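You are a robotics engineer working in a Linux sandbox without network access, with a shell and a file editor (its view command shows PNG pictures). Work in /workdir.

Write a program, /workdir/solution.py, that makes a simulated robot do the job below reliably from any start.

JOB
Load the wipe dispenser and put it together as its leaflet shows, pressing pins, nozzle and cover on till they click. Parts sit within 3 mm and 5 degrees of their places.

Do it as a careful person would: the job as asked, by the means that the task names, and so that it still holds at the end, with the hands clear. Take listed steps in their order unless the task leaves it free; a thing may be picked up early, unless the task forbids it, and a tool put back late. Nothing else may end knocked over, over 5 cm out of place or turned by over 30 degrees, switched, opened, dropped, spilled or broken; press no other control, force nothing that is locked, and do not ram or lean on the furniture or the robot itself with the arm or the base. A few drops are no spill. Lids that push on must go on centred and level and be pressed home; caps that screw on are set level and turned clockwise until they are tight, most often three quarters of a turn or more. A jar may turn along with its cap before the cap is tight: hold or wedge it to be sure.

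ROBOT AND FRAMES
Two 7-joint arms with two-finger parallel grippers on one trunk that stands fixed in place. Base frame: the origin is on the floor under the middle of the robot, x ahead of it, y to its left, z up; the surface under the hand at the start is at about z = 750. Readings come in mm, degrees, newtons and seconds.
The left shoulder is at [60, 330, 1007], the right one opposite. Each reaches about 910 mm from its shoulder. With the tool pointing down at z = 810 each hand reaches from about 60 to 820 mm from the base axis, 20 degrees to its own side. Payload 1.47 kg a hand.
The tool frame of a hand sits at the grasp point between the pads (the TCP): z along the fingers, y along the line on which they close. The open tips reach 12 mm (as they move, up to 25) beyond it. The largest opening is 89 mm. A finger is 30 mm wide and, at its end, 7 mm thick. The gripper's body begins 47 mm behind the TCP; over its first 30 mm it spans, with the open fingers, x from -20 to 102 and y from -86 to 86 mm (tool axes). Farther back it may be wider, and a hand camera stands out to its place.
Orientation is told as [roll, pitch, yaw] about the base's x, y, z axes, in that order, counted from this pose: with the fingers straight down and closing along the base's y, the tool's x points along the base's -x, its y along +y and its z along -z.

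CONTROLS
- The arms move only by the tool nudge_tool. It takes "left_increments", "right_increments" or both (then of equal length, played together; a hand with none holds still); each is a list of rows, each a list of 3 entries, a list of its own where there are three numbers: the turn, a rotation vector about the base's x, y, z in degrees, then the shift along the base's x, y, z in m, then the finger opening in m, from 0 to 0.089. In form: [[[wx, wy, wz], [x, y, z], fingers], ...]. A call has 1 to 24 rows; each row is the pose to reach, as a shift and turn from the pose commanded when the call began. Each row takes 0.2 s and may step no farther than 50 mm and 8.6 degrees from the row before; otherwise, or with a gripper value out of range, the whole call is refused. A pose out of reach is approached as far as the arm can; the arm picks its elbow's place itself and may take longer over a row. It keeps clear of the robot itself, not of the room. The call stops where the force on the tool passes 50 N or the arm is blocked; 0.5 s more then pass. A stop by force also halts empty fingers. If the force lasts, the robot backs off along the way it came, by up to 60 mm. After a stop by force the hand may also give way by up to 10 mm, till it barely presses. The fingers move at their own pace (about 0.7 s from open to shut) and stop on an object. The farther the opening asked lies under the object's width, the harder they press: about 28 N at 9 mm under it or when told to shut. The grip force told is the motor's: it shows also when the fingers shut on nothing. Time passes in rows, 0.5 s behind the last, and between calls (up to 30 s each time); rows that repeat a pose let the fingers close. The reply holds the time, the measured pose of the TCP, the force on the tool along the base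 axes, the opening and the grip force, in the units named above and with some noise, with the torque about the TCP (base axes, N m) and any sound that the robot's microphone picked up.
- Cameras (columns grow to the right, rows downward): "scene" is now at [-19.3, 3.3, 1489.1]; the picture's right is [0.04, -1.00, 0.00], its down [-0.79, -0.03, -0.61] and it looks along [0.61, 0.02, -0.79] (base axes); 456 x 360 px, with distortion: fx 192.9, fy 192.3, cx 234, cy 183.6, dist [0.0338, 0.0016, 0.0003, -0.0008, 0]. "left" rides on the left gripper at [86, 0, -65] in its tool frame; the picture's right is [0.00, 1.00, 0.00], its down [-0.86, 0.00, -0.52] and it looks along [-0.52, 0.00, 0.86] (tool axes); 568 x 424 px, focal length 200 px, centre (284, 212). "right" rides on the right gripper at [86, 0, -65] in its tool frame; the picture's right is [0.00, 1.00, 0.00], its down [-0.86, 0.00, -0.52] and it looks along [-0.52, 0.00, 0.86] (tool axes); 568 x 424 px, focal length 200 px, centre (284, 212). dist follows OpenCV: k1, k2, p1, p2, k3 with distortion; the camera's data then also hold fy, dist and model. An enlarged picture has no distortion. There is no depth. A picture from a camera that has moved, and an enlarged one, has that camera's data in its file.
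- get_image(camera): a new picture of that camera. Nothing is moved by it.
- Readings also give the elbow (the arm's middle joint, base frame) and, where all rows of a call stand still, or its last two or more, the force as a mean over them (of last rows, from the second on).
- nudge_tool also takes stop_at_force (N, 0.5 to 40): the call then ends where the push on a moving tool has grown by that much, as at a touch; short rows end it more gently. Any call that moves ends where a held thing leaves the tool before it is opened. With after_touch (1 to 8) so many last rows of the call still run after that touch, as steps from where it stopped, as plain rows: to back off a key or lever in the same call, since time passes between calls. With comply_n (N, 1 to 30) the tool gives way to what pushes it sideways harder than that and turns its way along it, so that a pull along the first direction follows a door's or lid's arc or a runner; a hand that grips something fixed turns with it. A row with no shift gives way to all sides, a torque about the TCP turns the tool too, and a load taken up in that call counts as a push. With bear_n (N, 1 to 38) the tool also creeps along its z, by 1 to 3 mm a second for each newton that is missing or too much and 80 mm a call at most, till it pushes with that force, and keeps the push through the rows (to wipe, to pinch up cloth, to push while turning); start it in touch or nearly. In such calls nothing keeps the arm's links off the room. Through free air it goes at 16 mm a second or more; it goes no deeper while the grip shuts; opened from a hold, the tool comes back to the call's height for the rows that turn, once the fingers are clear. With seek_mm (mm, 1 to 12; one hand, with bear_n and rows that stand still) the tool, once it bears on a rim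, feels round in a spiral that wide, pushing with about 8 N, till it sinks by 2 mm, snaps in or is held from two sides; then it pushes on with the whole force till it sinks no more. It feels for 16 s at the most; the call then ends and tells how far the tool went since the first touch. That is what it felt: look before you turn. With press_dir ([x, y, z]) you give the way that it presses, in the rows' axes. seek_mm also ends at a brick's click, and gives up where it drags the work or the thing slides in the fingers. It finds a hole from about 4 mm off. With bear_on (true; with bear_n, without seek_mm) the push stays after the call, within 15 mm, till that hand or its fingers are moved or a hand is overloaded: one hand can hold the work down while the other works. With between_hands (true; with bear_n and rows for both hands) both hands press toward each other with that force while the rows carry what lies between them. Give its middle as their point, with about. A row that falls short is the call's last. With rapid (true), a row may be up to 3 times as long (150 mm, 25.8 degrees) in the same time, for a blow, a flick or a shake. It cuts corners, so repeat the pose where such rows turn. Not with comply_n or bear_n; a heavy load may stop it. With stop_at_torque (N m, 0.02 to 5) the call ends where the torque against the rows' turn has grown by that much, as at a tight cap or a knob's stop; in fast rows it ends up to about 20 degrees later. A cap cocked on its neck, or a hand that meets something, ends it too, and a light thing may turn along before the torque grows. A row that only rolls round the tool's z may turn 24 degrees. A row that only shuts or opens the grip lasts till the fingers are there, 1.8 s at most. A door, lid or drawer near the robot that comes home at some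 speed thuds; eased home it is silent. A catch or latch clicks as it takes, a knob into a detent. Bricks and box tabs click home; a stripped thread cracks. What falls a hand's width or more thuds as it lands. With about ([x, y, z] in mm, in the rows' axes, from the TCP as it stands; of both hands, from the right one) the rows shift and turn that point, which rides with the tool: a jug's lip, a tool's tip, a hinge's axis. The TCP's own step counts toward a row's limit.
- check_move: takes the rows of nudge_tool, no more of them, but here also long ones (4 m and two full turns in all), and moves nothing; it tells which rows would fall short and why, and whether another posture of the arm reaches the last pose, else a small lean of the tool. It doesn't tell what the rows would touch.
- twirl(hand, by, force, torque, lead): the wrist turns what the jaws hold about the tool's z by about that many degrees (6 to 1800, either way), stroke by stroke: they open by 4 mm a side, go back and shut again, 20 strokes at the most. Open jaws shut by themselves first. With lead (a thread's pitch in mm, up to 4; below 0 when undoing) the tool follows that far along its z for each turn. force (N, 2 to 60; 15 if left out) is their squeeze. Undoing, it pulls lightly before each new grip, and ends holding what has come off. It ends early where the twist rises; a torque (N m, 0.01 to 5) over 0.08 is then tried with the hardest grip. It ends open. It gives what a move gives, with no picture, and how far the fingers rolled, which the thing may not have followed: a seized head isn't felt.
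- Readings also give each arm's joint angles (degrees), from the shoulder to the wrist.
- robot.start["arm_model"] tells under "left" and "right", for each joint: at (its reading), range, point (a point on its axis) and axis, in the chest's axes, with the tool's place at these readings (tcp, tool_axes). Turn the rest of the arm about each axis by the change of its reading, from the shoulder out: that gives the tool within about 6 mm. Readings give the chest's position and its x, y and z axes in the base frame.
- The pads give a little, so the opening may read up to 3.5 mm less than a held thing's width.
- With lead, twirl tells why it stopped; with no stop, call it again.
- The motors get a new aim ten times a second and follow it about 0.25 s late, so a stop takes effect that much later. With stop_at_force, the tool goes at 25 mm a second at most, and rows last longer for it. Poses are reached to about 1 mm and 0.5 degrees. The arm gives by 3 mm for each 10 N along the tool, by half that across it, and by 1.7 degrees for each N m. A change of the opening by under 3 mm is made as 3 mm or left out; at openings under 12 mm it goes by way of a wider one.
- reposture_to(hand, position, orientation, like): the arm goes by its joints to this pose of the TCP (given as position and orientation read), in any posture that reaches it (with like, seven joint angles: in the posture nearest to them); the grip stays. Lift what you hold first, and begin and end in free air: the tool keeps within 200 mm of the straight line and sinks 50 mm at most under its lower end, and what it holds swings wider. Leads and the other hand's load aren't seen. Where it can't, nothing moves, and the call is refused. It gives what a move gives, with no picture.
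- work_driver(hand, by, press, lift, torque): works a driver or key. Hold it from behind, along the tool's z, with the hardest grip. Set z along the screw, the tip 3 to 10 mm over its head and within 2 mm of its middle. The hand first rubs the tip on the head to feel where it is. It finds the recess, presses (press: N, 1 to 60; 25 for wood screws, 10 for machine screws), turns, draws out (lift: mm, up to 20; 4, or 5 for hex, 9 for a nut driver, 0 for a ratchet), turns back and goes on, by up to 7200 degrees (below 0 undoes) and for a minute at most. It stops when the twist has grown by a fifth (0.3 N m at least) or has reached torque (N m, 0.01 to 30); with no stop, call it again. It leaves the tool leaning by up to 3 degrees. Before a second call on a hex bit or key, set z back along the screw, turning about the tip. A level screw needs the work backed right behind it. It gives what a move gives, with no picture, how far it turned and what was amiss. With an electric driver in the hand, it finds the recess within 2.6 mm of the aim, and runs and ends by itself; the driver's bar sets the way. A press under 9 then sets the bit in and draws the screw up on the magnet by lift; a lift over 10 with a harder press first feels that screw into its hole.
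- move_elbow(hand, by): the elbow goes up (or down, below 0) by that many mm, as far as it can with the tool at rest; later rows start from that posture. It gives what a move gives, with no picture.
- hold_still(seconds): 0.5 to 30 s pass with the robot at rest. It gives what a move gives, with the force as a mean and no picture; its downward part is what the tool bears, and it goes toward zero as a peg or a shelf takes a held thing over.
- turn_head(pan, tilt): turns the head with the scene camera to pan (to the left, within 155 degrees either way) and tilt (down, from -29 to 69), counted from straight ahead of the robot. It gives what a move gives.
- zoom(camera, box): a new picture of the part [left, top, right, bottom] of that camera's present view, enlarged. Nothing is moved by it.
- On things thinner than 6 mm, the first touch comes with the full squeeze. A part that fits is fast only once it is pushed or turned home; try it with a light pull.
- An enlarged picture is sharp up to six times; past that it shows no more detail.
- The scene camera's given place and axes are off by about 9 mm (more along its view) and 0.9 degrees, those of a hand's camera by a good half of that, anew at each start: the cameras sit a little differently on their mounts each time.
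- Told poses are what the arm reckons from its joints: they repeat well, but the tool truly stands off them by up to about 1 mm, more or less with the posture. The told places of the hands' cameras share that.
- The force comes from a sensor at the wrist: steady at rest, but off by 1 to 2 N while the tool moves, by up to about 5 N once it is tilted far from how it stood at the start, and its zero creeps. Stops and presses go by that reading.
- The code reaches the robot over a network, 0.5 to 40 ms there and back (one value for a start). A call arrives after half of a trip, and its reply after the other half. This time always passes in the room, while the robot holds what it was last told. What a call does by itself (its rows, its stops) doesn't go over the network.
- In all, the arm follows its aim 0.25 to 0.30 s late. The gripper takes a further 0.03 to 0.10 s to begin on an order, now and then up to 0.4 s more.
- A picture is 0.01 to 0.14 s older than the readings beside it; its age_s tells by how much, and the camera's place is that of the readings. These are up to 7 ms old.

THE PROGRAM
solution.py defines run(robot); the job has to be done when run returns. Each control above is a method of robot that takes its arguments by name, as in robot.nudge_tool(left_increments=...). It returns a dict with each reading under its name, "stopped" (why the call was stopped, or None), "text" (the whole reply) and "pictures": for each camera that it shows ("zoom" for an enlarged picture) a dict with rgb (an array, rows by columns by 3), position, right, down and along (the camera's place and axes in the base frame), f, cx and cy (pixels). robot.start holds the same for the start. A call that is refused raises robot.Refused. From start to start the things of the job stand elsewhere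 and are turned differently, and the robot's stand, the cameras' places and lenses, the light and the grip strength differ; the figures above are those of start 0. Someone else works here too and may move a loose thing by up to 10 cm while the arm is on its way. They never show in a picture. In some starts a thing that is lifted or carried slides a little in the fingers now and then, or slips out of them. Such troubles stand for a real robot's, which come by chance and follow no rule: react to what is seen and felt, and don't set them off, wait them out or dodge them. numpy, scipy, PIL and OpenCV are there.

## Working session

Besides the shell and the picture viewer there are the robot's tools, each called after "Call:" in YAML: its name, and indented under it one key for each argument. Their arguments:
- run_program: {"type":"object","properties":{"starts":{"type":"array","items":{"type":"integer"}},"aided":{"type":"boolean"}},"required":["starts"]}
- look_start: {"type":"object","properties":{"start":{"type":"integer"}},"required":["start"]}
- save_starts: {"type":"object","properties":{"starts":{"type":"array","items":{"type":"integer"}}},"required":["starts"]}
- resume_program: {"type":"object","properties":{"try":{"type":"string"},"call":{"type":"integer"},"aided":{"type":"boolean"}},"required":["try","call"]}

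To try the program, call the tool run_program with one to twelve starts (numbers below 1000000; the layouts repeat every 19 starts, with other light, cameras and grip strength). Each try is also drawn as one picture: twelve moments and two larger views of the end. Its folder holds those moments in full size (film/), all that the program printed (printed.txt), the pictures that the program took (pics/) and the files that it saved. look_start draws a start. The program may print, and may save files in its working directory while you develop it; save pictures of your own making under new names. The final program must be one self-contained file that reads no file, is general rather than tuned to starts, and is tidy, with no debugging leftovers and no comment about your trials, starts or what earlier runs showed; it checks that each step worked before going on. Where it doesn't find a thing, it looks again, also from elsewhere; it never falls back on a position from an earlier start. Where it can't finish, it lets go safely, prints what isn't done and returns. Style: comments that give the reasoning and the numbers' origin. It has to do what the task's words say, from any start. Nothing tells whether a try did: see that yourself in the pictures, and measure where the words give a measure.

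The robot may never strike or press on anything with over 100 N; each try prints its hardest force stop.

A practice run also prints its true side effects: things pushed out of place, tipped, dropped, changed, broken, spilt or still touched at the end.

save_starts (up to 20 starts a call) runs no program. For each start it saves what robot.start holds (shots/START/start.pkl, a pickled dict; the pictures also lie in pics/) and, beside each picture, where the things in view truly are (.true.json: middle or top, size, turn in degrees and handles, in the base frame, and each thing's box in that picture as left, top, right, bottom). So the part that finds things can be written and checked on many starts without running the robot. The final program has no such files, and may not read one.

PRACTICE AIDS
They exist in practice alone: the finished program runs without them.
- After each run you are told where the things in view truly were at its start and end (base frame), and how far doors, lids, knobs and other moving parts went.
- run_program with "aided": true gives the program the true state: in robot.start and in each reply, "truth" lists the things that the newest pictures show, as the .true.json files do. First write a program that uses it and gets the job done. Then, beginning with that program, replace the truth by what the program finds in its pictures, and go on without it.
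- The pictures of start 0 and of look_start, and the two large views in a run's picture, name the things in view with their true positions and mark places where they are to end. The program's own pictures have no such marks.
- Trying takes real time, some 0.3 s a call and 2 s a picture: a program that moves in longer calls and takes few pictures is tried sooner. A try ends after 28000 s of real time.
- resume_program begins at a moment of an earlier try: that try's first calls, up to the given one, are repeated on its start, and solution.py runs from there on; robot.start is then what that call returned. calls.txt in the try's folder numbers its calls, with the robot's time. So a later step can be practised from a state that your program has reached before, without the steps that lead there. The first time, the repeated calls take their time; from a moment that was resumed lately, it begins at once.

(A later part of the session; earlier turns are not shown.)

```bash
cd /workdir; cat src/a_base.py src/b_shapes.py
```

```text
"""Loads and assembles the wipe dispenser in the order of its leaflet:
pad, two refills, weight plate, two windows, lid, four pins, nozzle, cover.

Every part goes through the same cycle: find it by colour, fit its model to the
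edges in enlarged pictures, plan a grasp that is free at both ends, measure how
it lies in the hand, set it in by touch, and look whether it sits.
Units are mm, degrees and N; poses are 4x4 matrices in the base frame.
"""
import copy
import itertools
import re
from functools import cached_property, lru_cache

import cv2
import numpy as np
from scipy.spatial import ConvexHull
from scipy.spatial.transform import Rotation


class Retry(Exception):
    """A step went wrong in a way that a fresh look and a new try may mend."""


class Slipped(Retry):
    """The part that a hand carried is no longer in it."""


# ---------------------------------------------------------------- poses

UP = np.array([0.0, 0.0, 1.0])


def pose(at=(0, 0, 0), roll=0, pitch=0, yaw=0):
    out = np.eye(4)
    out[:3, :3] = Rotation.from_euler('xyz', [roll, pitch, yaw], degrees=True).as_matrix()
    out[:3, 3] = at
    return out


def apply(T, points):
    return np.asarray(points, float) @ T[:3, :3].T + T[:3, 3]


def inverse(T):
    return np.linalg.inv(T)


def moved(T, shift=(0, 0, 0), turn=(0, 0, 0)):
    """T shifted along, and turned in place about, the base's axes (turn: rotation vector)."""
    out = T.copy()
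    out[:3, :3] = Rotation.from_rotvec(np.radians(turn)).as_matrix() @ T[:3, :3]
    out[:3, 3] += shift
    return out


def offset(A, B):
    """The shift and turn for which moved(A, shift, turn) is B."""
    turn = Rotation.from_matrix(B[:3, :3] @ A[:3, :3].T).as_rotvec(degrees=True)
    return B[:3, 3] - A[:3, 3], turn


def raised(T, height):
    return moved(T, height * UP)


def norm(v):
    return float(np.linalg.norm(v))


def angle(u, v):
    return float(np.degrees(np.arccos(np.clip(np.dot(u, v) / norm(u) / norm(v), -1, 1))))


def heading(v):
    return float(np.degrees(np.arctan2(v[1], v[0])))


def levelled(T, height):
    return pose((*T[:2, 3], height), yaw=heading(T[:3, 0]))


DOWN = pose(pitch=180)  # the tool's axes at the told orientation [0, 0, 0]


# ---------------------------------------------------------------- shapes

def outline(length, width, radius=0.0, at=(0, 0), z=0.0):
    """Corners of a level rounded rectangle, counter-clockwise; a circle at the largest radius."""
    points = []
    for k, (sx, sy) in enumerate(((1, 1), (-1, 1), (-1, -1), (1, -1))):
        for a in np.radians(90 * k + np.linspace(0, 90, 11 if radius else 1)):
            points.append((at[0] + sx * (length / 2 - radius) + radius * np.cos(a),
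                           at[1] + sy * (width / 2 - radius) + radius * np.sin(a), z))
    points = np.array(points)
    return points[np.linalg.norm(points - np.roll(points, 1, 0), axis=1) > 1e-6]


def circle(diameter, z, at=(0, 0)):
    return outline(diameter, diameter, diameter / 2, at, z)


def along_edge(a, b, spacing):
    """Evenly spread samples of the edge a-b: points, directions and the length of each."""
    length = norm(b - a)
    n = int(np.ceil(length / spacing))
    return (a + np.outer((np.arange(n) + 0.5) / n, b - a),
            np.tile((b - a) / length, (n, 1)), np.full(n, length / n))


class Block:
    """An upright prism with rounded corners; foot and top are chamfers as (inward, upward)."""

    def __init__(self, length, width, low, high, radius=0.0, at=(0, 0), foot=(0, 0), top=(0, 0)):
        self.centre = np.array([at[0], at[1], (low + high) / 2])
        self.half = np.array([length, width, high - low]) / 2
        self.radius = radius
        self.levels = {(foot[0], low), (0, low + foot[1]), (0, high - top[1]), (top[0], high)}

    @cached_property
    def hull(self):
        return ConvexHull(np.vstack([
            outline(*(2 * self.half[:2] - 2 * inset), max(self.radius - inset, 0), self.centre, z)
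            for inset, z in sorted(self.levels)]))

    @cached_property
    def planes(self):
        return np.unique(self.hull.equations.round(6), axis=0)

    def edges(self, spacing):
        """Samples of all edges, each with the normals of the two faces that meet there."""
        hull = self.hull
        for i, (corners, others) in enumerate(zip(hull.simplices, hull.neighbors)):
            for k, j in enumerate(others):
                n0, n1 = hull.equations[i, :3], hull.equations[j, :3]
                if i < j and n0 @ n1 < 0.9999:
                    p, t, w = along_edge(*hull.points[np.delete(corners, k)], spacing)
                    yield p, t, w, np.tile(n0, (len(p), 1)), np.tile(n1, (len(p), 1))

    def distance(self, points):
        """Signed distance of points from the block, leaving the chamfers aside."""
        q = np.abs(points - self.centre) - self.half
        a, b = q[..., 0] + self.radius, q[..., 1] + self.radius
        side = (np.hypot(np.maximum(a, 0), np.maximum(b, 0))
                + np.minimum(np.maximum(a, b), 0) - self.radius)
        return (np.hypot(np.maximum(side, 0), np.maximum(q[..., 2], 0))
                + np.minimum(np.maximum(side, q[..., 2]), 0))

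    def crossing(self, eye, points, grow):
        """Where the rays from eye (0) through points (1) enter the block; inf if they miss."""
        normals, d = self.planes[:, :3], self.planes[:, 3] - grow
        rate = (points - eye) @ normals.T
        rate[np.abs(rate) < 1e-9] = 1e-9
        t = -(normals @ eye + d) / rate
        enter = np.where(rate < 0, t, 0).max(1)
        return np.where(enter < np.where(rate > 0, t, np.inf).min(1), enter, np.inf)

    def skin(self, spacing):
        """Points all over the block's faces."""
        axes = [np.linspace(-h, h, int(np.ceil(2 * h / spacing)) + 1) for h in self.half]
        grid = np.stack(np.meshgrid(*axes), -1).reshape(-1, 3)
        grid = grid[(np.abs(grid) > self.half - 1e-6).any(1)]
        if self.radius:
            beyond = np.maximum(np.abs(grid[:, :2]) - self.half[:2] + self.radius, 0)
            length = np.maximum(np.linalg.norm(beyond, axis=1, keepdims=True), self.radius)
            grid[:, :2] -= np.sign(grid[:, :2]) * beyond * (1 - self.radius / length)
        return self.centre + grid


def disc(diameter, low, high, **chamfers):
    return Block(diameter, diameter, low, high, diameter / 2, **chamfers)


class Shape:
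    """A rigid thing made of blocks, with its origin under its middle and x along its length.

    tint: its colour as (log R/G, log B/G).  rims: outlines on upward faces that show as
    edges, such as holes."""

    def __init__(self, name, blocks, tint=None, rims=(), round_=False, outlined=True):
        self.name, self.blocks, self.tint, self.rims = name, blocks, tint, rims
        self.round, self.outlined = round_, outlined
        low = np.min([b.centre - b.half for b in blocks], 0)
        high = np.max([b.centre + b.half for b in blocks], 0)
        self.middle, self.size = (low + high) / 2, high - low
        self.span = norm(self.size) / 2
        self.strain = np.eye(3)

    def squashed(self, direction, share):
        """The shape as it looks when pressed to that share of its width along a direction."""
        shape = copy.copy(self)
        shape.strain = np.eye(3) - (1 - share) * np.outer(direction, direction)
        return shape

    @cached_property
    def samples(self):
        """Points, directions, lengths and face normals of the edges, and which are rims."""
        spacing = self.span / 30
        rows = [e for b in self.blocks for e in b.edges(spacing)] if self.outlined else []
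        count = sum(len(e[0]) for e in rows)
        for rim in self.rims:
            for a, b in zip(rim, np.roll(rim, -1, 0)):
                p, t, w = along_edge(a, b, spacing)
                rows.append((p, t, w, np.tile(UP, (len(p), 1)), np.tile(-UP, (len(p), 1))))
        columns = [np.concatenate(c) for c in zip(*rows)]
        return (*columns, np.arange(len(columns[0])) >= count)

    @cached_property
    def surface(self):
        """Points strewn evenly over the outer faces, and their normals."""
        triangles = np.vstack([b.hull.points[b.hull.simplices] for b in self.blocks])
        normals = np.vstack([b.hull.equations[:, :3] for b in self.blocks])
        areas = np.linalg.norm(np.cross(*(triangles[:, 1:] - triangles[:, :1]).swapaxes(0, 1)), axis=1)
        dice = np.random.default_rng(0)
        some = dice.choice(len(areas), 240, p=areas / areas.sum())
        points = np.einsum('ij,ijk->ik', dice.dirichlet((1, 1, 1), len(some)), triangles[some])
        outer = self.distance(np.eye(4), points + 2 * normals[some]) > 0
        return points[outer], normals[some][outer]

    @cached_property
    def skin(self):
        return np.vstack([b.skin(self.span / 8) for b in self.blocks])

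    def distance(self, T, points):
        local = apply(inverse(T), points)
        return np.min([b.distance(local) for b in self.blocks], 0)

    def crossing(self, T, eye, points, grow):
        back = inverse(T)
        eye, points = apply(back, eye), apply(back, points)
        return np.min([b.crossing(eye, points, grow) for b in self.blocks], 0)


# The kit. Sizes and tints were measured in enlarged pictures of a calibrated hand camera.
SIGNS = ((1, 1), (1, -1), (-1, 1), (-1, -1))
HOLES = [(75 * sx, 29 * sy) for sx, sy in SIGNS]
CASE_FLOOR, CASE_TOP, LID_TOP, COLLAR_TOP = 12, 72, 78, 88  # over the case's underside
GROOVE = 36.5  # from the case's middle to that of a window's groove


def wall_rim(side):
    """The top face of one half of the case: an end wall and two stubs with their grooves."""
    outer = outline(168, 84, 10, z=CASE_TOP)
    outer = outer[outer[:, 0] > 0]
    stub = [(24, 42), (24, 38.8), (28, 38.8), (28, 34.2), (24, 34.2), (24, 31), (66, 31)]
    inner = [(x, y, CASE_TOP) for x, y in stub + [(x, -y) for x, y in stub[::-1]]]
    return np.vstack([outer[np.argsort(np.arctan2(outer[:, 1], outer[:, 0]))], inner]) * (side, 1, 1)


CASE = Shape('case', [Block(168, 84, 0, CASE_FLOOR, 10)]
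             + [Block(18, 84, 0, CASE_TOP, 8.9, (75 * s, 0)) for s in (1, -1)]
             + [Block(51, 11, 0, CASE_TOP, 0, (49.5 * sx, 36.5 * sy)) for sx, sy in SIGNS],
             (-0.02, 0.47), [wall_rim(1), wall_rim(-1)] + [circle(7.6, CASE_TOP, h) for h in HOLES],
             outlined=False)
PAD = Shape('moisture pad', [Block(127, 57, 0, 10, 1.5, foot=(1, 1), top=(1, 1))], (-0.70, 0.45))
REFILL = Shape('wipe refill', [Block(123, 55, 0, 16)], (-0.06, 0.10))
PLATE = Shape('weight plate', [Block(124, 56, 0, 3, 6), Block(68, 24, 3, 14, 12)], (-0.07, 0.14),
              [outline(124, 56, 6, z=3), outline(68, 24, 12, z=14), outline(58, 14, 7, z=14)],
              outlined=False)  # its sides mirror the board
WINDOW = Shape('side window', [Block(55, 4, 0, 59, 0.7, foot=(0.6, 0.6), top=(0.6, 0.6))],
               (-0.19, 0.06))
# Of a window in its grooves only the top face shows well.
WINDOW_TOP = Shape('window top', [Block(55, 4, 58.4, 59)], WINDOW.tint)
LID = Shape('lid', [Block(168, 84, 6, 12, 10), disc(48, 12, 22, top=(1, 1))]
            + [Block(8, 61, 0, 6, 0, (61.5 * s, 0), foot=(2.5, 3)) for s in (1, -1)],
            (0.03, -0.01), [circle(8.4, 12, h) for h in HOLES])
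# A pin stands on its tip: 16 mm of shank under 11 mm of head.
PIN = Shape('corner pin', [disc(7.2, 0, 16, foot=(1.2, 1.8)), disc(16, 16, 27, top=(1.3, 2))],
            (0.0, 0.65), round_=True)
NOZZLE = Shape('nozzle', [disc(31, 0, 8, foot=(1.5, 1.5)), disc(38, 8, 17, top=(1, 1))],
               (-0.81, 0.04), [circle(6, 17)], round_=True)
COVER = Shape('nozzle cover', [disc(48, 0, 14, top=(2, 2)), disc(18, 14, 26, top=(2, 2))],
              (0.01, 0.49), round_=True)
SLABS = (PAD, REFILL, WINDOW)

# Fixtures of the parts board, in its frame: origin in the middle of its top, x as the case's.
BOARD_THICKNESS = 12
BOARD = Shape('board', [Block(800, 320, -BOARD_THICKNESS, 0)])
CASE_ON_BOARD = pose((0, 45, 0))
RACK = Shape('pin rack', [Block(160, 26, 0, 17)])
RACK_ON_BOARD = pose((225, -5, 0))
WINDOWS_ON_BOARD = [pose((x, 0, 0), yaw=90) for x in (-326, -366)]
STANDS = Shape('stands', [Block(72, 40, 0, 12, 0, (-346, 0)),  # the windows' holder, and the pad's ribs
                          Block(12, 46, 0, 8, 0, (-176, 105)), Block(12, 46, 0, 8, 0, (-254, 105))])
# The leaflet leans back by 20 degrees from a line 10 mm behind the board.
LEAFLET = Shape('leaflet', [Block(420, 100, 0, 285, 0, (0, 50))], (0.03, 0))
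LEAFLET_ON_BOARD = pose((-40, 168, -BOARD_THICKNESS), roll=-20)
# Kept out of: the packs and bottles behind the board, and the walls to either side.
CLUTTER = Shape('clutter', [Block(1600, 300, -20, 70, 0, (0, 345)), Block(1600, 300, -20, 260, 0, (0, 450)),
                            Block(200, 2000, -800, 1200, 0, (720, 0)),
                            Block(200, 2000, -800, 1200, 0, (-760, 0))])
TABLE_TOP = 750
TABLE = Shape('table', [Block(3000, 3000, -100, 0)])
TABLE_FRONT = 30  # the table's width before the board
# Past that, the grey of floor and robot shows. It is told in the board's frame.
BEYOND = Shape('beyond', [Block(3000, 1000, -12, -11, 0, (0, -660 - TABLE_FRONT))], (0, 0.1))
SHOULDER = Shape('shoulder', [disc(170, -400, 340)])  # with the upper arm standing on it
LINK_RADIUS = 62
LINK = Shape('link', [disc(2 * LINK_RADIUS, -50, 50)])  # a row of these stands for forearm and wrist


def tip_reach(opening):
    """How far the fingertips lie beyond the TCP: they swing on 55 mm links (felt on the board)."""
    return np.sqrt(55 ** 2 - (opening / 2 - 9) ** 2) - 29.7


@lru_cache(maxsize=None)
def fingers(opening):
    """The moving parts of the gripper in the tool frame, as the other hand's camera shows them."""
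    tip, y = tip_reach(opening), opening / 2
    blocks = []
    for s in (1, -1):
        for length, inner, outer, low, high in ((30, 0, 7, -40, 0), (16, 7, 14, -45, -8),
                                                (29, 3, 19, -58, -40), (14, 14, 32, -70, -50),
                                                (14, 30, 52 - max(y - 30, 0) * 0.7, -86, -62)):
            blocks.append(Block(length, outer - inner, tip + low, tip + high, 0,
                                (0, s * (y + (inner + outer) / 2))))
    return Shape('fingers', blocks)


# Palm, its upper part, the box on its back, camera, camera stalk, flange and wrist.
PALM = Shape('palm', [Block(48, 104, -85, -47, 0, (4, 0)), Block(68, 104, -155, -85, 0, (1, 0)),
                      Block(26, 30, -122, -78, 0, (-44, 0)), Block(35, 26, -102, -65, 0, (90, 0)),
                      Block(45, 12, -130, -88, 0, (55, 0)), Block(80, 80, -290, -155)])


@lru_cache(maxsize=None)
def finger_points(opening):
    blocks = fingers(opening).blocks
    points = np.vstack([b.skin(5 if i % 5 < 2 else 10) for i, b in enumerate(blocks)])
    # The pads' corners are rounded by 3 mm.
    corner = (np.abs(points[:, 0]) > 14.9) & (points[:, 2] > tip_reach(opening) - 0.1)
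    points[corner] -= 0.9 * np.column_stack(
        [np.sign(points[corner, 0]), np.zeros(corner.sum()), np.ones(corner.sum())])
    return points


PALM_POINTS = np.vstack([b.skin(20 if b.centre[2] < -110 else 10) for b in PALM.blocks])
```

```bash
cd /workdir; cat src/c_vision.py src/d_arm.py
```

```text
# ---------------------------------------------------------------- pictures and model fits

PICTURE = np.array([568, 424])
MOUNT = pose((86, 0, -65), roll=-31.15, yaw=90)  # a hand camera (right, down, along) as told
SHADE = 0.35  # weight of brightness beside tint: shadows change the former, hardly the latter
GRAIN = 1.5  # grey levels by which neighbouring pixels differ even after smoothing


def colours(rgb):
    """Per pixel (log R/G, log B/G, weighted log brightness); +4 calms the grain in the dark."""
    x = rgb.astype(np.float32) + 4
    return np.dstack([np.log(x[..., 0] / x[..., 1]), np.log(x[..., 2] / x[..., 1]),
                      SHADE * np.log(x.mean(2))])


def pick_pixels(image, uv):
    """Interpolated values at picture coordinates, which count from the picture's corner."""
    uv = (uv - 0.5).astype(np.float32)
    return cv2.remap(image, uv[..., 0], uv[..., 1], cv2.INTER_LINEAR,
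                     borderMode=cv2.BORDER_REPLICATE)


class Shot:
    """One picture of a hand camera; `screens` are the (shape, pose) pairs that may hide things.

    The camera's place is reckoned from the told tool pose, so that what is measured in
    the picture shares the small errors of the poses to which the arm is then sent."""

    def __init__(self, picture, arm, screens=()):
        self.rgb = cv2.GaussianBlur(picture['rgb'].astype(np.float32), (0, 0), 0.7)
        self.f, self.centre = picture['f'], np.array([picture['cx'], picture['cy']])
        self.arm, self.tool, self.screens = arm, arm.tool, list(screens)

    @property
    def camera(self):
        return self.tool @ self.arm.mount

    @cached_property
    def colours(self):
        return colours(self.rgb)

    def project(self, points):
        local = apply(inverse(self.camera), points)
        depth = np.maximum(local[..., 2], 1.0)
        return self.centre + self.f * local[..., :2] / depth[..., None], depth

    def inside(self, uv, border=4):
        return ((uv > border) & (uv < np.array(self.rgb.shape[1::-1]) - border)).all(-1)

    def hidden(self, points, others=(), grow=1.0):
        out = np.zeros(len(points), bool)
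        for shape, T in [*self.screens, *others]:
            out |= shape.crossing(T, self.camera[:3, 3], points, grow) < 1
        return out


class Edges:
    """The edges that a shape at a pose should show in a shot: its outline and its rims."""

    def __init__(self, shot, shape, T, others=()):
        self.shot, self.shape = shot, shape
        p, t, length, n0, n1, rim = shape.samples
        eye = shot.camera[:3, 3]
        sight = apply(inverse(T), eye) - p
        f0, f1 = (n0 * sight).sum(1), (n1 * sight).sum(1)
        keep = np.flatnonzero(np.where(rim, f0 > 0.2 * np.linalg.norm(sight, axis=1), f0 * f1 < 0))
        keep = keep[shot.inside(shot.project(apply(T, p[keep]))[0])]
        world = apply(T, p[keep])
        own = shape.crossing(T, eye, world, -0.1)
        keep = keep[np.where(rim[keep], own > 1, np.isinf(own)) & ~shot.hidden(world, others)]
        self.local, self.rim, self.length = p[keep] @ shape.strain, rim[keep], length[keep]
        self.world = apply(T, self.local)
        self.uv, depth = shot.project(self.world)
        self.scale = shot.f / depth  # pixels per mm
        way = shot.project(apply(T, self.local + 0.5 * t[keep]))[0] - self.uv
        self.length = self.length * np.linalg.norm(way, axis=1) / (0.5 * self.scale)
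        normal = way[:, ::-1] * (1, -1) / (np.linalg.norm(way, axis=1, keepdims=True) + 1e-9)
        outward = np.abs(f1[keep, None]) * n0[keep] + np.abs(f0[keep, None]) * n1[keep]
        outward /= np.linalg.norm(outward, axis=1, keepdims=True) + 1e-9
        out = shot.project(apply(T, self.local + 0.5 * outward))[0] - self.uv
        self.normal = normal * np.where((normal * out).sum(1) < 0, -1, 1)[:, None]

    def strength(self, inner, outer):
        """How much a step from colour inner to outer looks like one of these edges.

        An outline has the part's tint on its inner side; a rim is any step in brightness."""
        rim = self.rim.reshape((-1,) + (1,) * (inner.ndim - 2))
        off_in, off_out = (np.linalg.norm(c[..., :2] - self.shape.tint, axis=-1) for c in (inner, outer))
        slack = 0.12 + 0.4 * norm(self.shape.tint)
        gate = np.clip(2 - off_in / slack, 0.1, 1) * np.clip(1 + (off_out - off_in) / 0.08, 0.1, 1)
        step = np.linalg.norm(outer - inner, axis=-1)
        return np.where(rim, step, step * gate)

    def search(self, reach):
        """For each sample the way (pixels along its normal) to the edge, and that edge's strength."""
        wide = np.maximum(reach * self.scale, 2.0)
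        steps = np.arange(-int(wide.max()) - 4, int(wide.max()) + 5, dtype=float)
        uv = self.uv[:, None] + steps[:, None] * self.normal[:, None]
        aside = 1.2 * self.normal[:, None, ::-1] * (1, -1)
        rgb = sum(pick_pixels(self.shot.rgb, uv + k * aside) for k in (-1, 0, 1)) / 3
        c = colours(rgb)
        grain = GRAIN / (4 + (rgb[:, :-4] + rgb[:, 4:]).mean(2) / 2)
        strength = np.maximum(self.strength(c[:, :-4], c[:, 4:]) - grain, 0) + 1e-4
        place = steps[2:-2]
        best = np.argmax(np.sqrt(strength) * np.exp(-0.5 * (place / wide[:, None]) ** 2)
                         * (np.abs(place) <= wide[:, None]), 1)
        # Logarithms draw a blurred edge toward its dark side, so its exact place is
        # taken from the plain colour step, by a parabola through the steepest slope.
        rows = np.arange(len(best))
        way = rgb[rows, best + 4] - rgb[rows, best]
        slope = np.einsum('ijk,ik->ij', rgb[:, 3:-1] - rgb[:, 1:-3], way)
        near = np.clip(best[:, None] + np.arange(-1, 2), 1, len(place) - 2)
        peak = near[rows, np.argmax(slope[rows[:, None], near], 1)]
        a, b, d = (slope[rows, peak + k] for k in (-1, 0, 1))
        fine = np.clip(0.5 * (a - d) / np.minimum(a - 2 * b + d, -1e-6), -1, 1)
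        return place[peak] + fine, strength[rows, best]

    def sensitivity(self, origin):
        """Pixels along the normals per mm of shift and per degree of turn about origin."""
        R = self.shot.camera[:3, :3]
        ray = (self.uv - self.shot.centre) / self.shot.f
        push = (np.column_stack([self.normal, -(self.normal * ray).sum(1)]) @ R.T) * self.scale[:, None]
        return np.hstack([push, np.radians(np.cross(self.world - origin, push))])

    def best_shift(self, reach):
        """The shift across the view, up to reach, that lays the most samples on edges."""
        scale = float(np.median(self.scale))
        stride = max(scale * reach / 14, 1.0)
        soft = cv2.GaussianBlur(self.shot.colours, (0, 0), 0.7 * stride)
        line = np.arange(-reach * scale, reach * scale + 1, stride)
        grid = np.stack(np.meshgrid(line, line), -1).reshape(-1, 2)
        uv, step = self.uv[:, None] + grid, (1 + stride) * self.normal[:, None]
        strength = self.strength(pick_pixels(soft, uv - step), pick_pixels(soft, uv + step))
        best = grid[np.argmax(self.length @ np.sqrt(np.minimum(strength, 0.4)))]
        return self.shot.camera[:3, :2] @ best / scale


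EDGE_MIN = 0.025  # colour steps under this are the pattern of the wood
FREE = (30, 30, 30, 30, 30, 30)  # how far a pose may be off: mm along, degrees about x, y, z


def weigh(edges, gap, strength, reach):
    """Weights that mute faint edges and those much farther off than the search expects.

    Neighbouring samples err alike, so a quarter span of edge counts as one measurement."""
    tolerance = np.maximum(0.35 * reach * edges.scale, 0.7)
    return (4 * edges.length / edges.shape.span * np.clip(strength / EDGE_MIN - 0.7, 0, 1)
            / (1 + (gap / tolerance) ** 2) ** 2 / tolerance ** 2)


def fit(shape, T, shots, slack=FREE, others=(), reach=3.0, shift=0.0, axes=np.eye(3)):
    """Moves the pose T till the shape's edges lie on those in the shots.

    slack tells, along and about `axes`, how far T may be off; reach is the first search
    width at the edges, after a coarse shift of up to `shift`. Returns the pose and the
    share of the visible edges that then lie on a real one."""
    first = T
    frame = np.kron(np.eye(2), axes)
    prior = frame @ np.diag(1 / np.square(np.array(slack, float))) @ frame.T
    if shift:
        edges = Edges(shots[0], shape, T, others)
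        if len(edges.uv) < 8:
            return T, 0.0
        way = edges.best_shift(shift)
        sight = apply(T, shape.middle) - shots[0].camera[:3, 3]
        if slack[2] < 3 and axes[2, 2] > 0.99:  # a thing of known height slides along the view
            way -= sight * way[2] / sight[2]
        first = T = moved(T, way)
    for width in np.geomspace(reach, 0.6, 8):
        origin = apply(T, shape.middle)
        gone = np.r_[origin - apply(first, shape.middle), offset(first, T)[1]]
        H, g = prior.copy(), -prior @ gone
        if shape.round:  # its spin can't be seen
            H[3:, 3:] += 10 * np.outer(T[:3, 2], T[:3, 2])
        for shot in shots:
            edges = Edges(shot, shape, T, others)
            if len(edges.uv) >= 8:
                gap, strength = edges.search(width)
                J, w = edges.sensitivity(origin), weigh(edges, gap, strength, width)
                H += J.T @ (w[:, None] * J)
                g += J.T @ (w * gap)
        step = np.linalg.solve(H, g)
        T = moved(T, turn=step[3:])
        T[:3, 3] += origin + step[:3] - apply(T, shape.middle)
    shares = [support(shape, T, shot, others, 0.5 * len(shots)) for shot in shots]
    return T, min((share for share in shares if share is not None), default=0.0)


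def support(shape, T, shot, others, within):
    """The share of the shape's visible edges that the shot shows `within` so many mm, or a pixel.

    One view fits to 0.5 mm; each further one disagrees with it by about as much again.
    None if too little of the shape is in sight to tell."""
    edges = Edges(shot, shape, T, others)
    if edges.length.sum() < 1.2 * shape.span:
        return None
    gap, strength = edges.search(within + 0.4)
    good = (np.abs(gap) < np.maximum(within * edges.scale, 1.0)) & (strength > EDGE_MIN)
    return float(edges.length[good].sum() / edges.length.sum())


def calibrate(arm, views):
    """Finds how the camera sits on its mount from (shot, pose of the case fitted in it) pairs.

    With the right mount all views agree on one upright pose of the case, but for the half
    millimetre by which each posture puts the tool off. Unless that is allowed for, it is
    taken for a roll of the camera. Returns the pose and the remaining scatter in mm."""
    marks = []
    for shot, T in views:
        edges = Edges(shot, CASE, T)
        gap, strength = edges.search(0.6)
        marks.append((shot, edges, edges.uv + gap[:, None] * edges.normal,
                      np.sqrt(weigh(edges, gap, strength, 0.6))))
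    start = arm.mount
    mean = np.mean([T[:3, 3] for _, T in views], 0)
    yaw = heading(views[0][1][:3, 0])

    def misses(x):
        """x: the mount's shift and turn, the case's shift and yaw, and a shift for each view."""
        arm.mount = start @ moved(np.eye(4), x[:3], x[3:6])
        case, out = pose(mean + x[6:9], yaw=yaw + x[9]), [x[:3] / 10, x[3:6], x[10:] / 0.5]
        for (shot, edges, uv, w), own in zip(marks, x[10:].reshape(-1, 3)):
            out.append(w * ((shot.project(apply(case, edges.local) + own)[0] - uv) * edges.normal).sum(1))
        return np.concatenate(out)

    x = np.zeros(10 + 3 * len(views))
    for _ in range(3):
        r = misses(x)
        J = np.transpose([(misses(x + 1e-3 * d) - r) / 1e-3 for d in np.eye(len(x))])
        x -= np.linalg.lstsq(J, r, rcond=None)[0]
    r = misses(x)
    scatter = np.sqrt(r @ r / sum((w * e.scale) @ (w * e.scale) for _, e, _, w in marks))
    return pose(mean + x[6:9], yaw=yaw + x[9]), float(scatter)
# ---------------------------------------------------------------- arms

class Chain:
    """An arm's joints, for planning. Plans keep the third joint at 0, and so the elbow up."""

    EASY = np.array([20.0, 10, 0, 100, 0, 70, 0])
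    # Inside these the arm keeps off the head, is not stretched, and has its wrist bent.
    # Near the last joint's end (175) the robot would swing its elbow far out instead.
    LOW = np.array([-100, -100, -100, 35, -100, 15, -158])
    HIGH = np.array([80, 100, 100, 177, 100, 160, 158])

    def __init__(self, start, side):
        model = start['arm_model'][side]
        chest, self.tool = np.eye(4), np.eye(4)
        chest[:3] = np.transpose([*start['chest axes'], start['chest position']])
        self.tool[:3] = np.transpose([*model['tool_axes'], model['tcp']])
        self.tool = chest @ self.tool
        self.at, self.points = np.array(model['at']), apply(chest, model['point'])
        self.axes = np.array(model['axis']) @ chest[:3, :3].T
        self.axes /= np.linalg.norm(self.axes, axis=1, keepdims=True)
        self.skew = np.array([np.cross(np.eye(3), axis) for axis in self.axes])
        self.shoulder = self.points[0]

    def place(self, joints):
        """The tool's pose, and a point on each joint's axis with its direction."""
        a = np.radians(joints - self.at)[:, None, None]
        steps = np.tile(np.eye(4), (7, 1, 1))
        steps[:, :3, :3] += np.sin(a) * self.skew + (1 - np.cos(a)) * self.skew @ self.skew
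        steps[:, :3, 3] = self.points - np.einsum('ijk,ik->ij', steps[:, :3, :3], self.points)
        frames = np.array(list(itertools.accumulate(steps, np.matmul)))
        turned = [np.einsum('ijk,ik->ij', frames[:, :3, :3], v) for v in (self.points, self.axes)]
        return frames[-1] @ self.tool, turned[0] + frames[:, :3, 3], turned[1]

    def solve(self, T, near=None):
        """The joints that give the tool pose T, by damped Newton steps; None if there are none."""
        joints = self.EASY.copy() if near is None else np.array(near, float)
        free = [0, 1, 3, 4, 5, 6]
        if near is None:  # face the target, and roll the tool about right
            tool, _, axes = self.place(joints)
            joints[0] += axes[0, 2] * (heading(T[:3, 3] - self.shoulder)
                                       - heading(tool[:3, 3] - self.shoulder))
            tool, _, axes = self.place(joints)
            joints[6] = offset(tool, T)[1] @ axes[6]
        for _ in range(25):
            tool, points, axes = self.place(joints)
            shift, turn = offset(tool, T)
            if norm(shift) < 0.2 and norm(turn) < 0.1:
                return (joints + 180) % 360 - 180 if near is None else joints
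            J = np.vstack([np.cross(axes, tool[:3, 3] - points).T / 300, axes.T])[:, free]
            error = np.r_[np.degrees(shift / 300), turn]
            step = np.linalg.solve(J.T @ J + 1e-4 * np.eye(6), J.T @ error)
            joints[free] += step * min(1, 25 / np.abs(step).max())
            if joints[3] < 15:  # the elbow is straight, and still the arm is too short
                break
        return None

    def ease(self, joints):
        """Degrees that the joints stay inside their comfortable range; below 0 outside it."""
        return -99.0 if joints is None else np.minimum(joints - self.LOW, self.HIGH - joints).min()

    def links(self, joints):
        """Points along the forearm and the wrist."""
        points = self.place(joints)[1]
        return np.vstack([np.linspace(points[3], points[4], 7), np.linspace(points[4], points[6], 3)])

    @lru_cache(maxsize=8)
    def solids(self, joints, opening):
        """The whole arm as an obstacle to the other one."""
        T = self.place(joints)[0]
        return [(SHOULDER, pose(self.shoulder)), (fingers(opening), T), (PALM, T),
                *((LINK, pose(point)) for point in self.links(joints)[:-1])]


def line(A, B, step=40.0):
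    """Poses from A (left out) to B, within a row's limits of 50 mm and 8.6 degrees."""
    shift, turn = offset(A, B)
    n = int(np.ceil(max(norm(shift) / step, norm(turn) / 8, 0.01)))
    return [moved(A, shift * k / n, turn * k / n) for k in range(1, n + 1)]


class Arm:
    """Moves, readings and pictures of one arm. `aim` follows the pose that is commanded."""

    def __init__(self, robot, side):
        self.robot, self.side = robot, side
        self.chain = Chain(robot.start, side)
        self.focal = robot.start['pictures'][side]['f']
        self.mount = MOUNT
        self.held, self.grasp = None, None  # the part between the fingers, and how it was taken
        self.taken = None  # the part's pose in the tool frame when the fingers had shut
        self.clicks = 0
        outward = np.sign(self.chain.shoulder[1])
        # It waits out of the other arm's way, with its camera turned outward.
        self.rest = pose((350, outward * 350, 1040), yaw=-outward * 90) @ DOWN
        self.rest_joints = self.chain.solve(self.rest)
        self.note(robot.start)
        self.aim, self.order = self.tool, min(self.opening, 89)

    def note(self, reply):
        def reading(name):
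            return reply.get(f'{self.side}_{name}')

        self.tool = pose(reading('position'), *reading('orientation')) @ DOWN
        self.force = np.array(reading('mean force') or reading('wrist_force'))
        self.opening, self.squeeze = reading('grip_width'), reading('gripper_force')
        self.joints = np.array(reading('joint angles'))
        self.stopped = reply['stopped']
        self.text = reply['text']  #DEV
        self.clicks += bool(re.search('heard:.*(snap|click)', reply['text']))

    def watch(self):
        """Fingers that have lost their part close to the opening that was asked."""
        if self.held and (self.opening < self.order + 1 or 'left the tool' in (self.stopped or '')):
            raise Slipped(f'the {self.held.shape.name} slipped out of the fingers')

    def play(self, poses, **options):
        """Moves through the poses. Returns False if the robot stopped on the way."""
        for first in range(0, len(poses), 22):  # 22 rows of 8 degrees stay under half a turn
            batch = poses[first:first + 22]
            rows = [[turn.tolist(), (shift / 1000).tolist(), self.order / 1000]
                    for shift, turn in (offset(self.aim, T) for T in batch)]
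            self.note(self.robot.nudge_tool(**{f'{self.side}_increments': rows}, **options))
            self.aim = self.tool if self.stopped else batch[-1]
            trace(self, len(rows), options)  #DEV
            self.watch()
            if self.stopped:
                return False
        return True

    def follow(self, poses):
        """Moves through free air and comes to rest at the last pose."""
        if not self.play(poses + [poses[-1]] * 2):
            raise Retry(f'the {self.side} arm was stopped: {self.stopped}')
        # After a stop the commanded pose is known only to half a millimetre. Each move ends
        # with a scatter of that size, so a third of what is missing is put down to the aim.
        shift, turn = offset(self.aim, self.tool)
        if norm(shift) > 4 or norm(turn) > 2.5:
            self.aim = self.tool
            log(self.text)  #DEV
            raise Retry(f'the {self.side} arm fell short by {norm(shift):.0f} mm')
        self.aim = moved(self.aim, shift / 3, turn / 3)

    def glide(self, target, step=40.0):
        self.follow(line(self.aim, target, step))

    def align(self, target, within):
        """Glides to target, and comes in anew while the tool ends more than `within` mm aside.

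        The joints ignore very small steps, hence the detour."""
        self.glide(target)
        for _ in range(4):
            if norm(offset(self.tool, target)[0][:2]) <= within:
                break
            self.follow([moved(target, (1.5, 1.5, 1.5), (0.8, 0.8, 0.8))] * 2 + [target])

    def feel(self, shift, step, force=3.0):
        """Moves by shift in rows of `step` mm till something pushes back. True at a touch.

        The robot stops 0.25 s late and the arm is as stiff as 3 N/mm, so rows of 2 mm
        (10 mm/s) add some 7 N to the force."""
        return not self.play(line(self.aim, moved(self.aim, shift), step), stop_at_force=force)

    def bear_down(self, zero):
        """Presses harder and harder, by some 2.3 N a step, and yields the push before each step.

        zero: the force reading in free air. Sideways forces are let off as they come."""
        touch, before = self.tool, 0.0
        outward = (touch[:3, 3] - self.chain.shoulder) * (1, 1, 0)
        for _ in range(40):
            push = self.force - zero
            log('press', self.tool[2, 3], push, offset(touch, self.tool)[0][:2], self.clicks > 0)  #DEV
            yield push[2]
            # Under load the arm gives way outward, by 0.27 mm a newton, and would tip the part.
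            aside = (0.6 * offset(self.tool, touch)[0] + push / 8
                     - 0.27 * max(push[2] - before, 0) * outward / norm(outward))
            before = push[2]
            self.play([moved(self.aim, (*aside[:2], -2))] * 3)

    def bear(self, force):
        """From a light touch, presses on till it bears with about that force, and stays so."""
        level = self.tool[2, 3]
        for push in self.bear_down(self.force):
            if push > force or self.tool[2, 3] < level - 5:
                break

    def lift(self, height):
        """Eases off what the tool bears on, and rises. A stop of the other arm may have eased
        it off already, so the aim is then taken anew from the reading."""
        clear = raised(self.tool, height)
        self.play(line(self.aim, self.tool, 10) + line(self.tool, clear) + [clear] * 2)
        self.aim = self.tool

    def grip(self, opening):
        self.order = float(np.clip(opening, 0, 89))
        self.play([self.aim] * 4)

    def swing(self, target, joints):
        """Goes to target by the joints. Unlike long runs of rows, over which the elbow wanders
        outward, this ends in the very posture that the planning assumes."""
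        told = Rotation.from_matrix((target @ DOWN)[:3, :3]).as_euler('xyz', degrees=True)
        try:
            self.note(self.robot.reposture_to(hand=self.side, position=target[:3, 3].tolist(),
                                              orientation=told.tolist(), like=joints.tolist()))
        except self.robot.Refused:  # the same way is then gone in rows
            way = [self.chain.place(q)[0] for q in np.linspace(self.joints, joints, 16)[1:-1]]
            log('swing refused', target @ DOWN, joints)  #DEV
            return self.follow([T for ends in zip([self.aim, *way], [*way, target]) for T in line(*ends)])
        self.aim = self.tool if self.stopped else target
        trace(self, 0, 'reposture')  #DEV
        self.watch()
        if self.stopped:
            raise Retry(f'the {self.side} arm was stopped: {self.stopped}')

    def look(self, points=None, screens=()):
        """A picture, enlarged to just hold the points; six times is as sharp as it gets."""
        corner, size = np.zeros(2), PICTURE.astype(float)
        if points is not None:
            local = apply(inverse(self.tool @ self.mount), points)
            uv = PICTURE / 2 + self.focal * local[:, :2] / np.maximum(local[:, 2:], 1)
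            low, high = np.clip([uv.min(0), uv.max(0)], 0, PICTURE)
            size = PICTURE * np.clip(max((high - low) / PICTURE), 1 / 6, 1)
            corner = np.clip((low + high - size) / 2, 0, PICTURE - size)
        reply = self.robot.zoom(camera=self.side, box=[*corner.tolist(), *(corner + size).tolist()])
        shot = Shot(reply['pictures']['zoom'], self, [(fingers(round(self.opening)), self.tool), *screens])
        keep(shot, reply)  #DEV
        return shot
```

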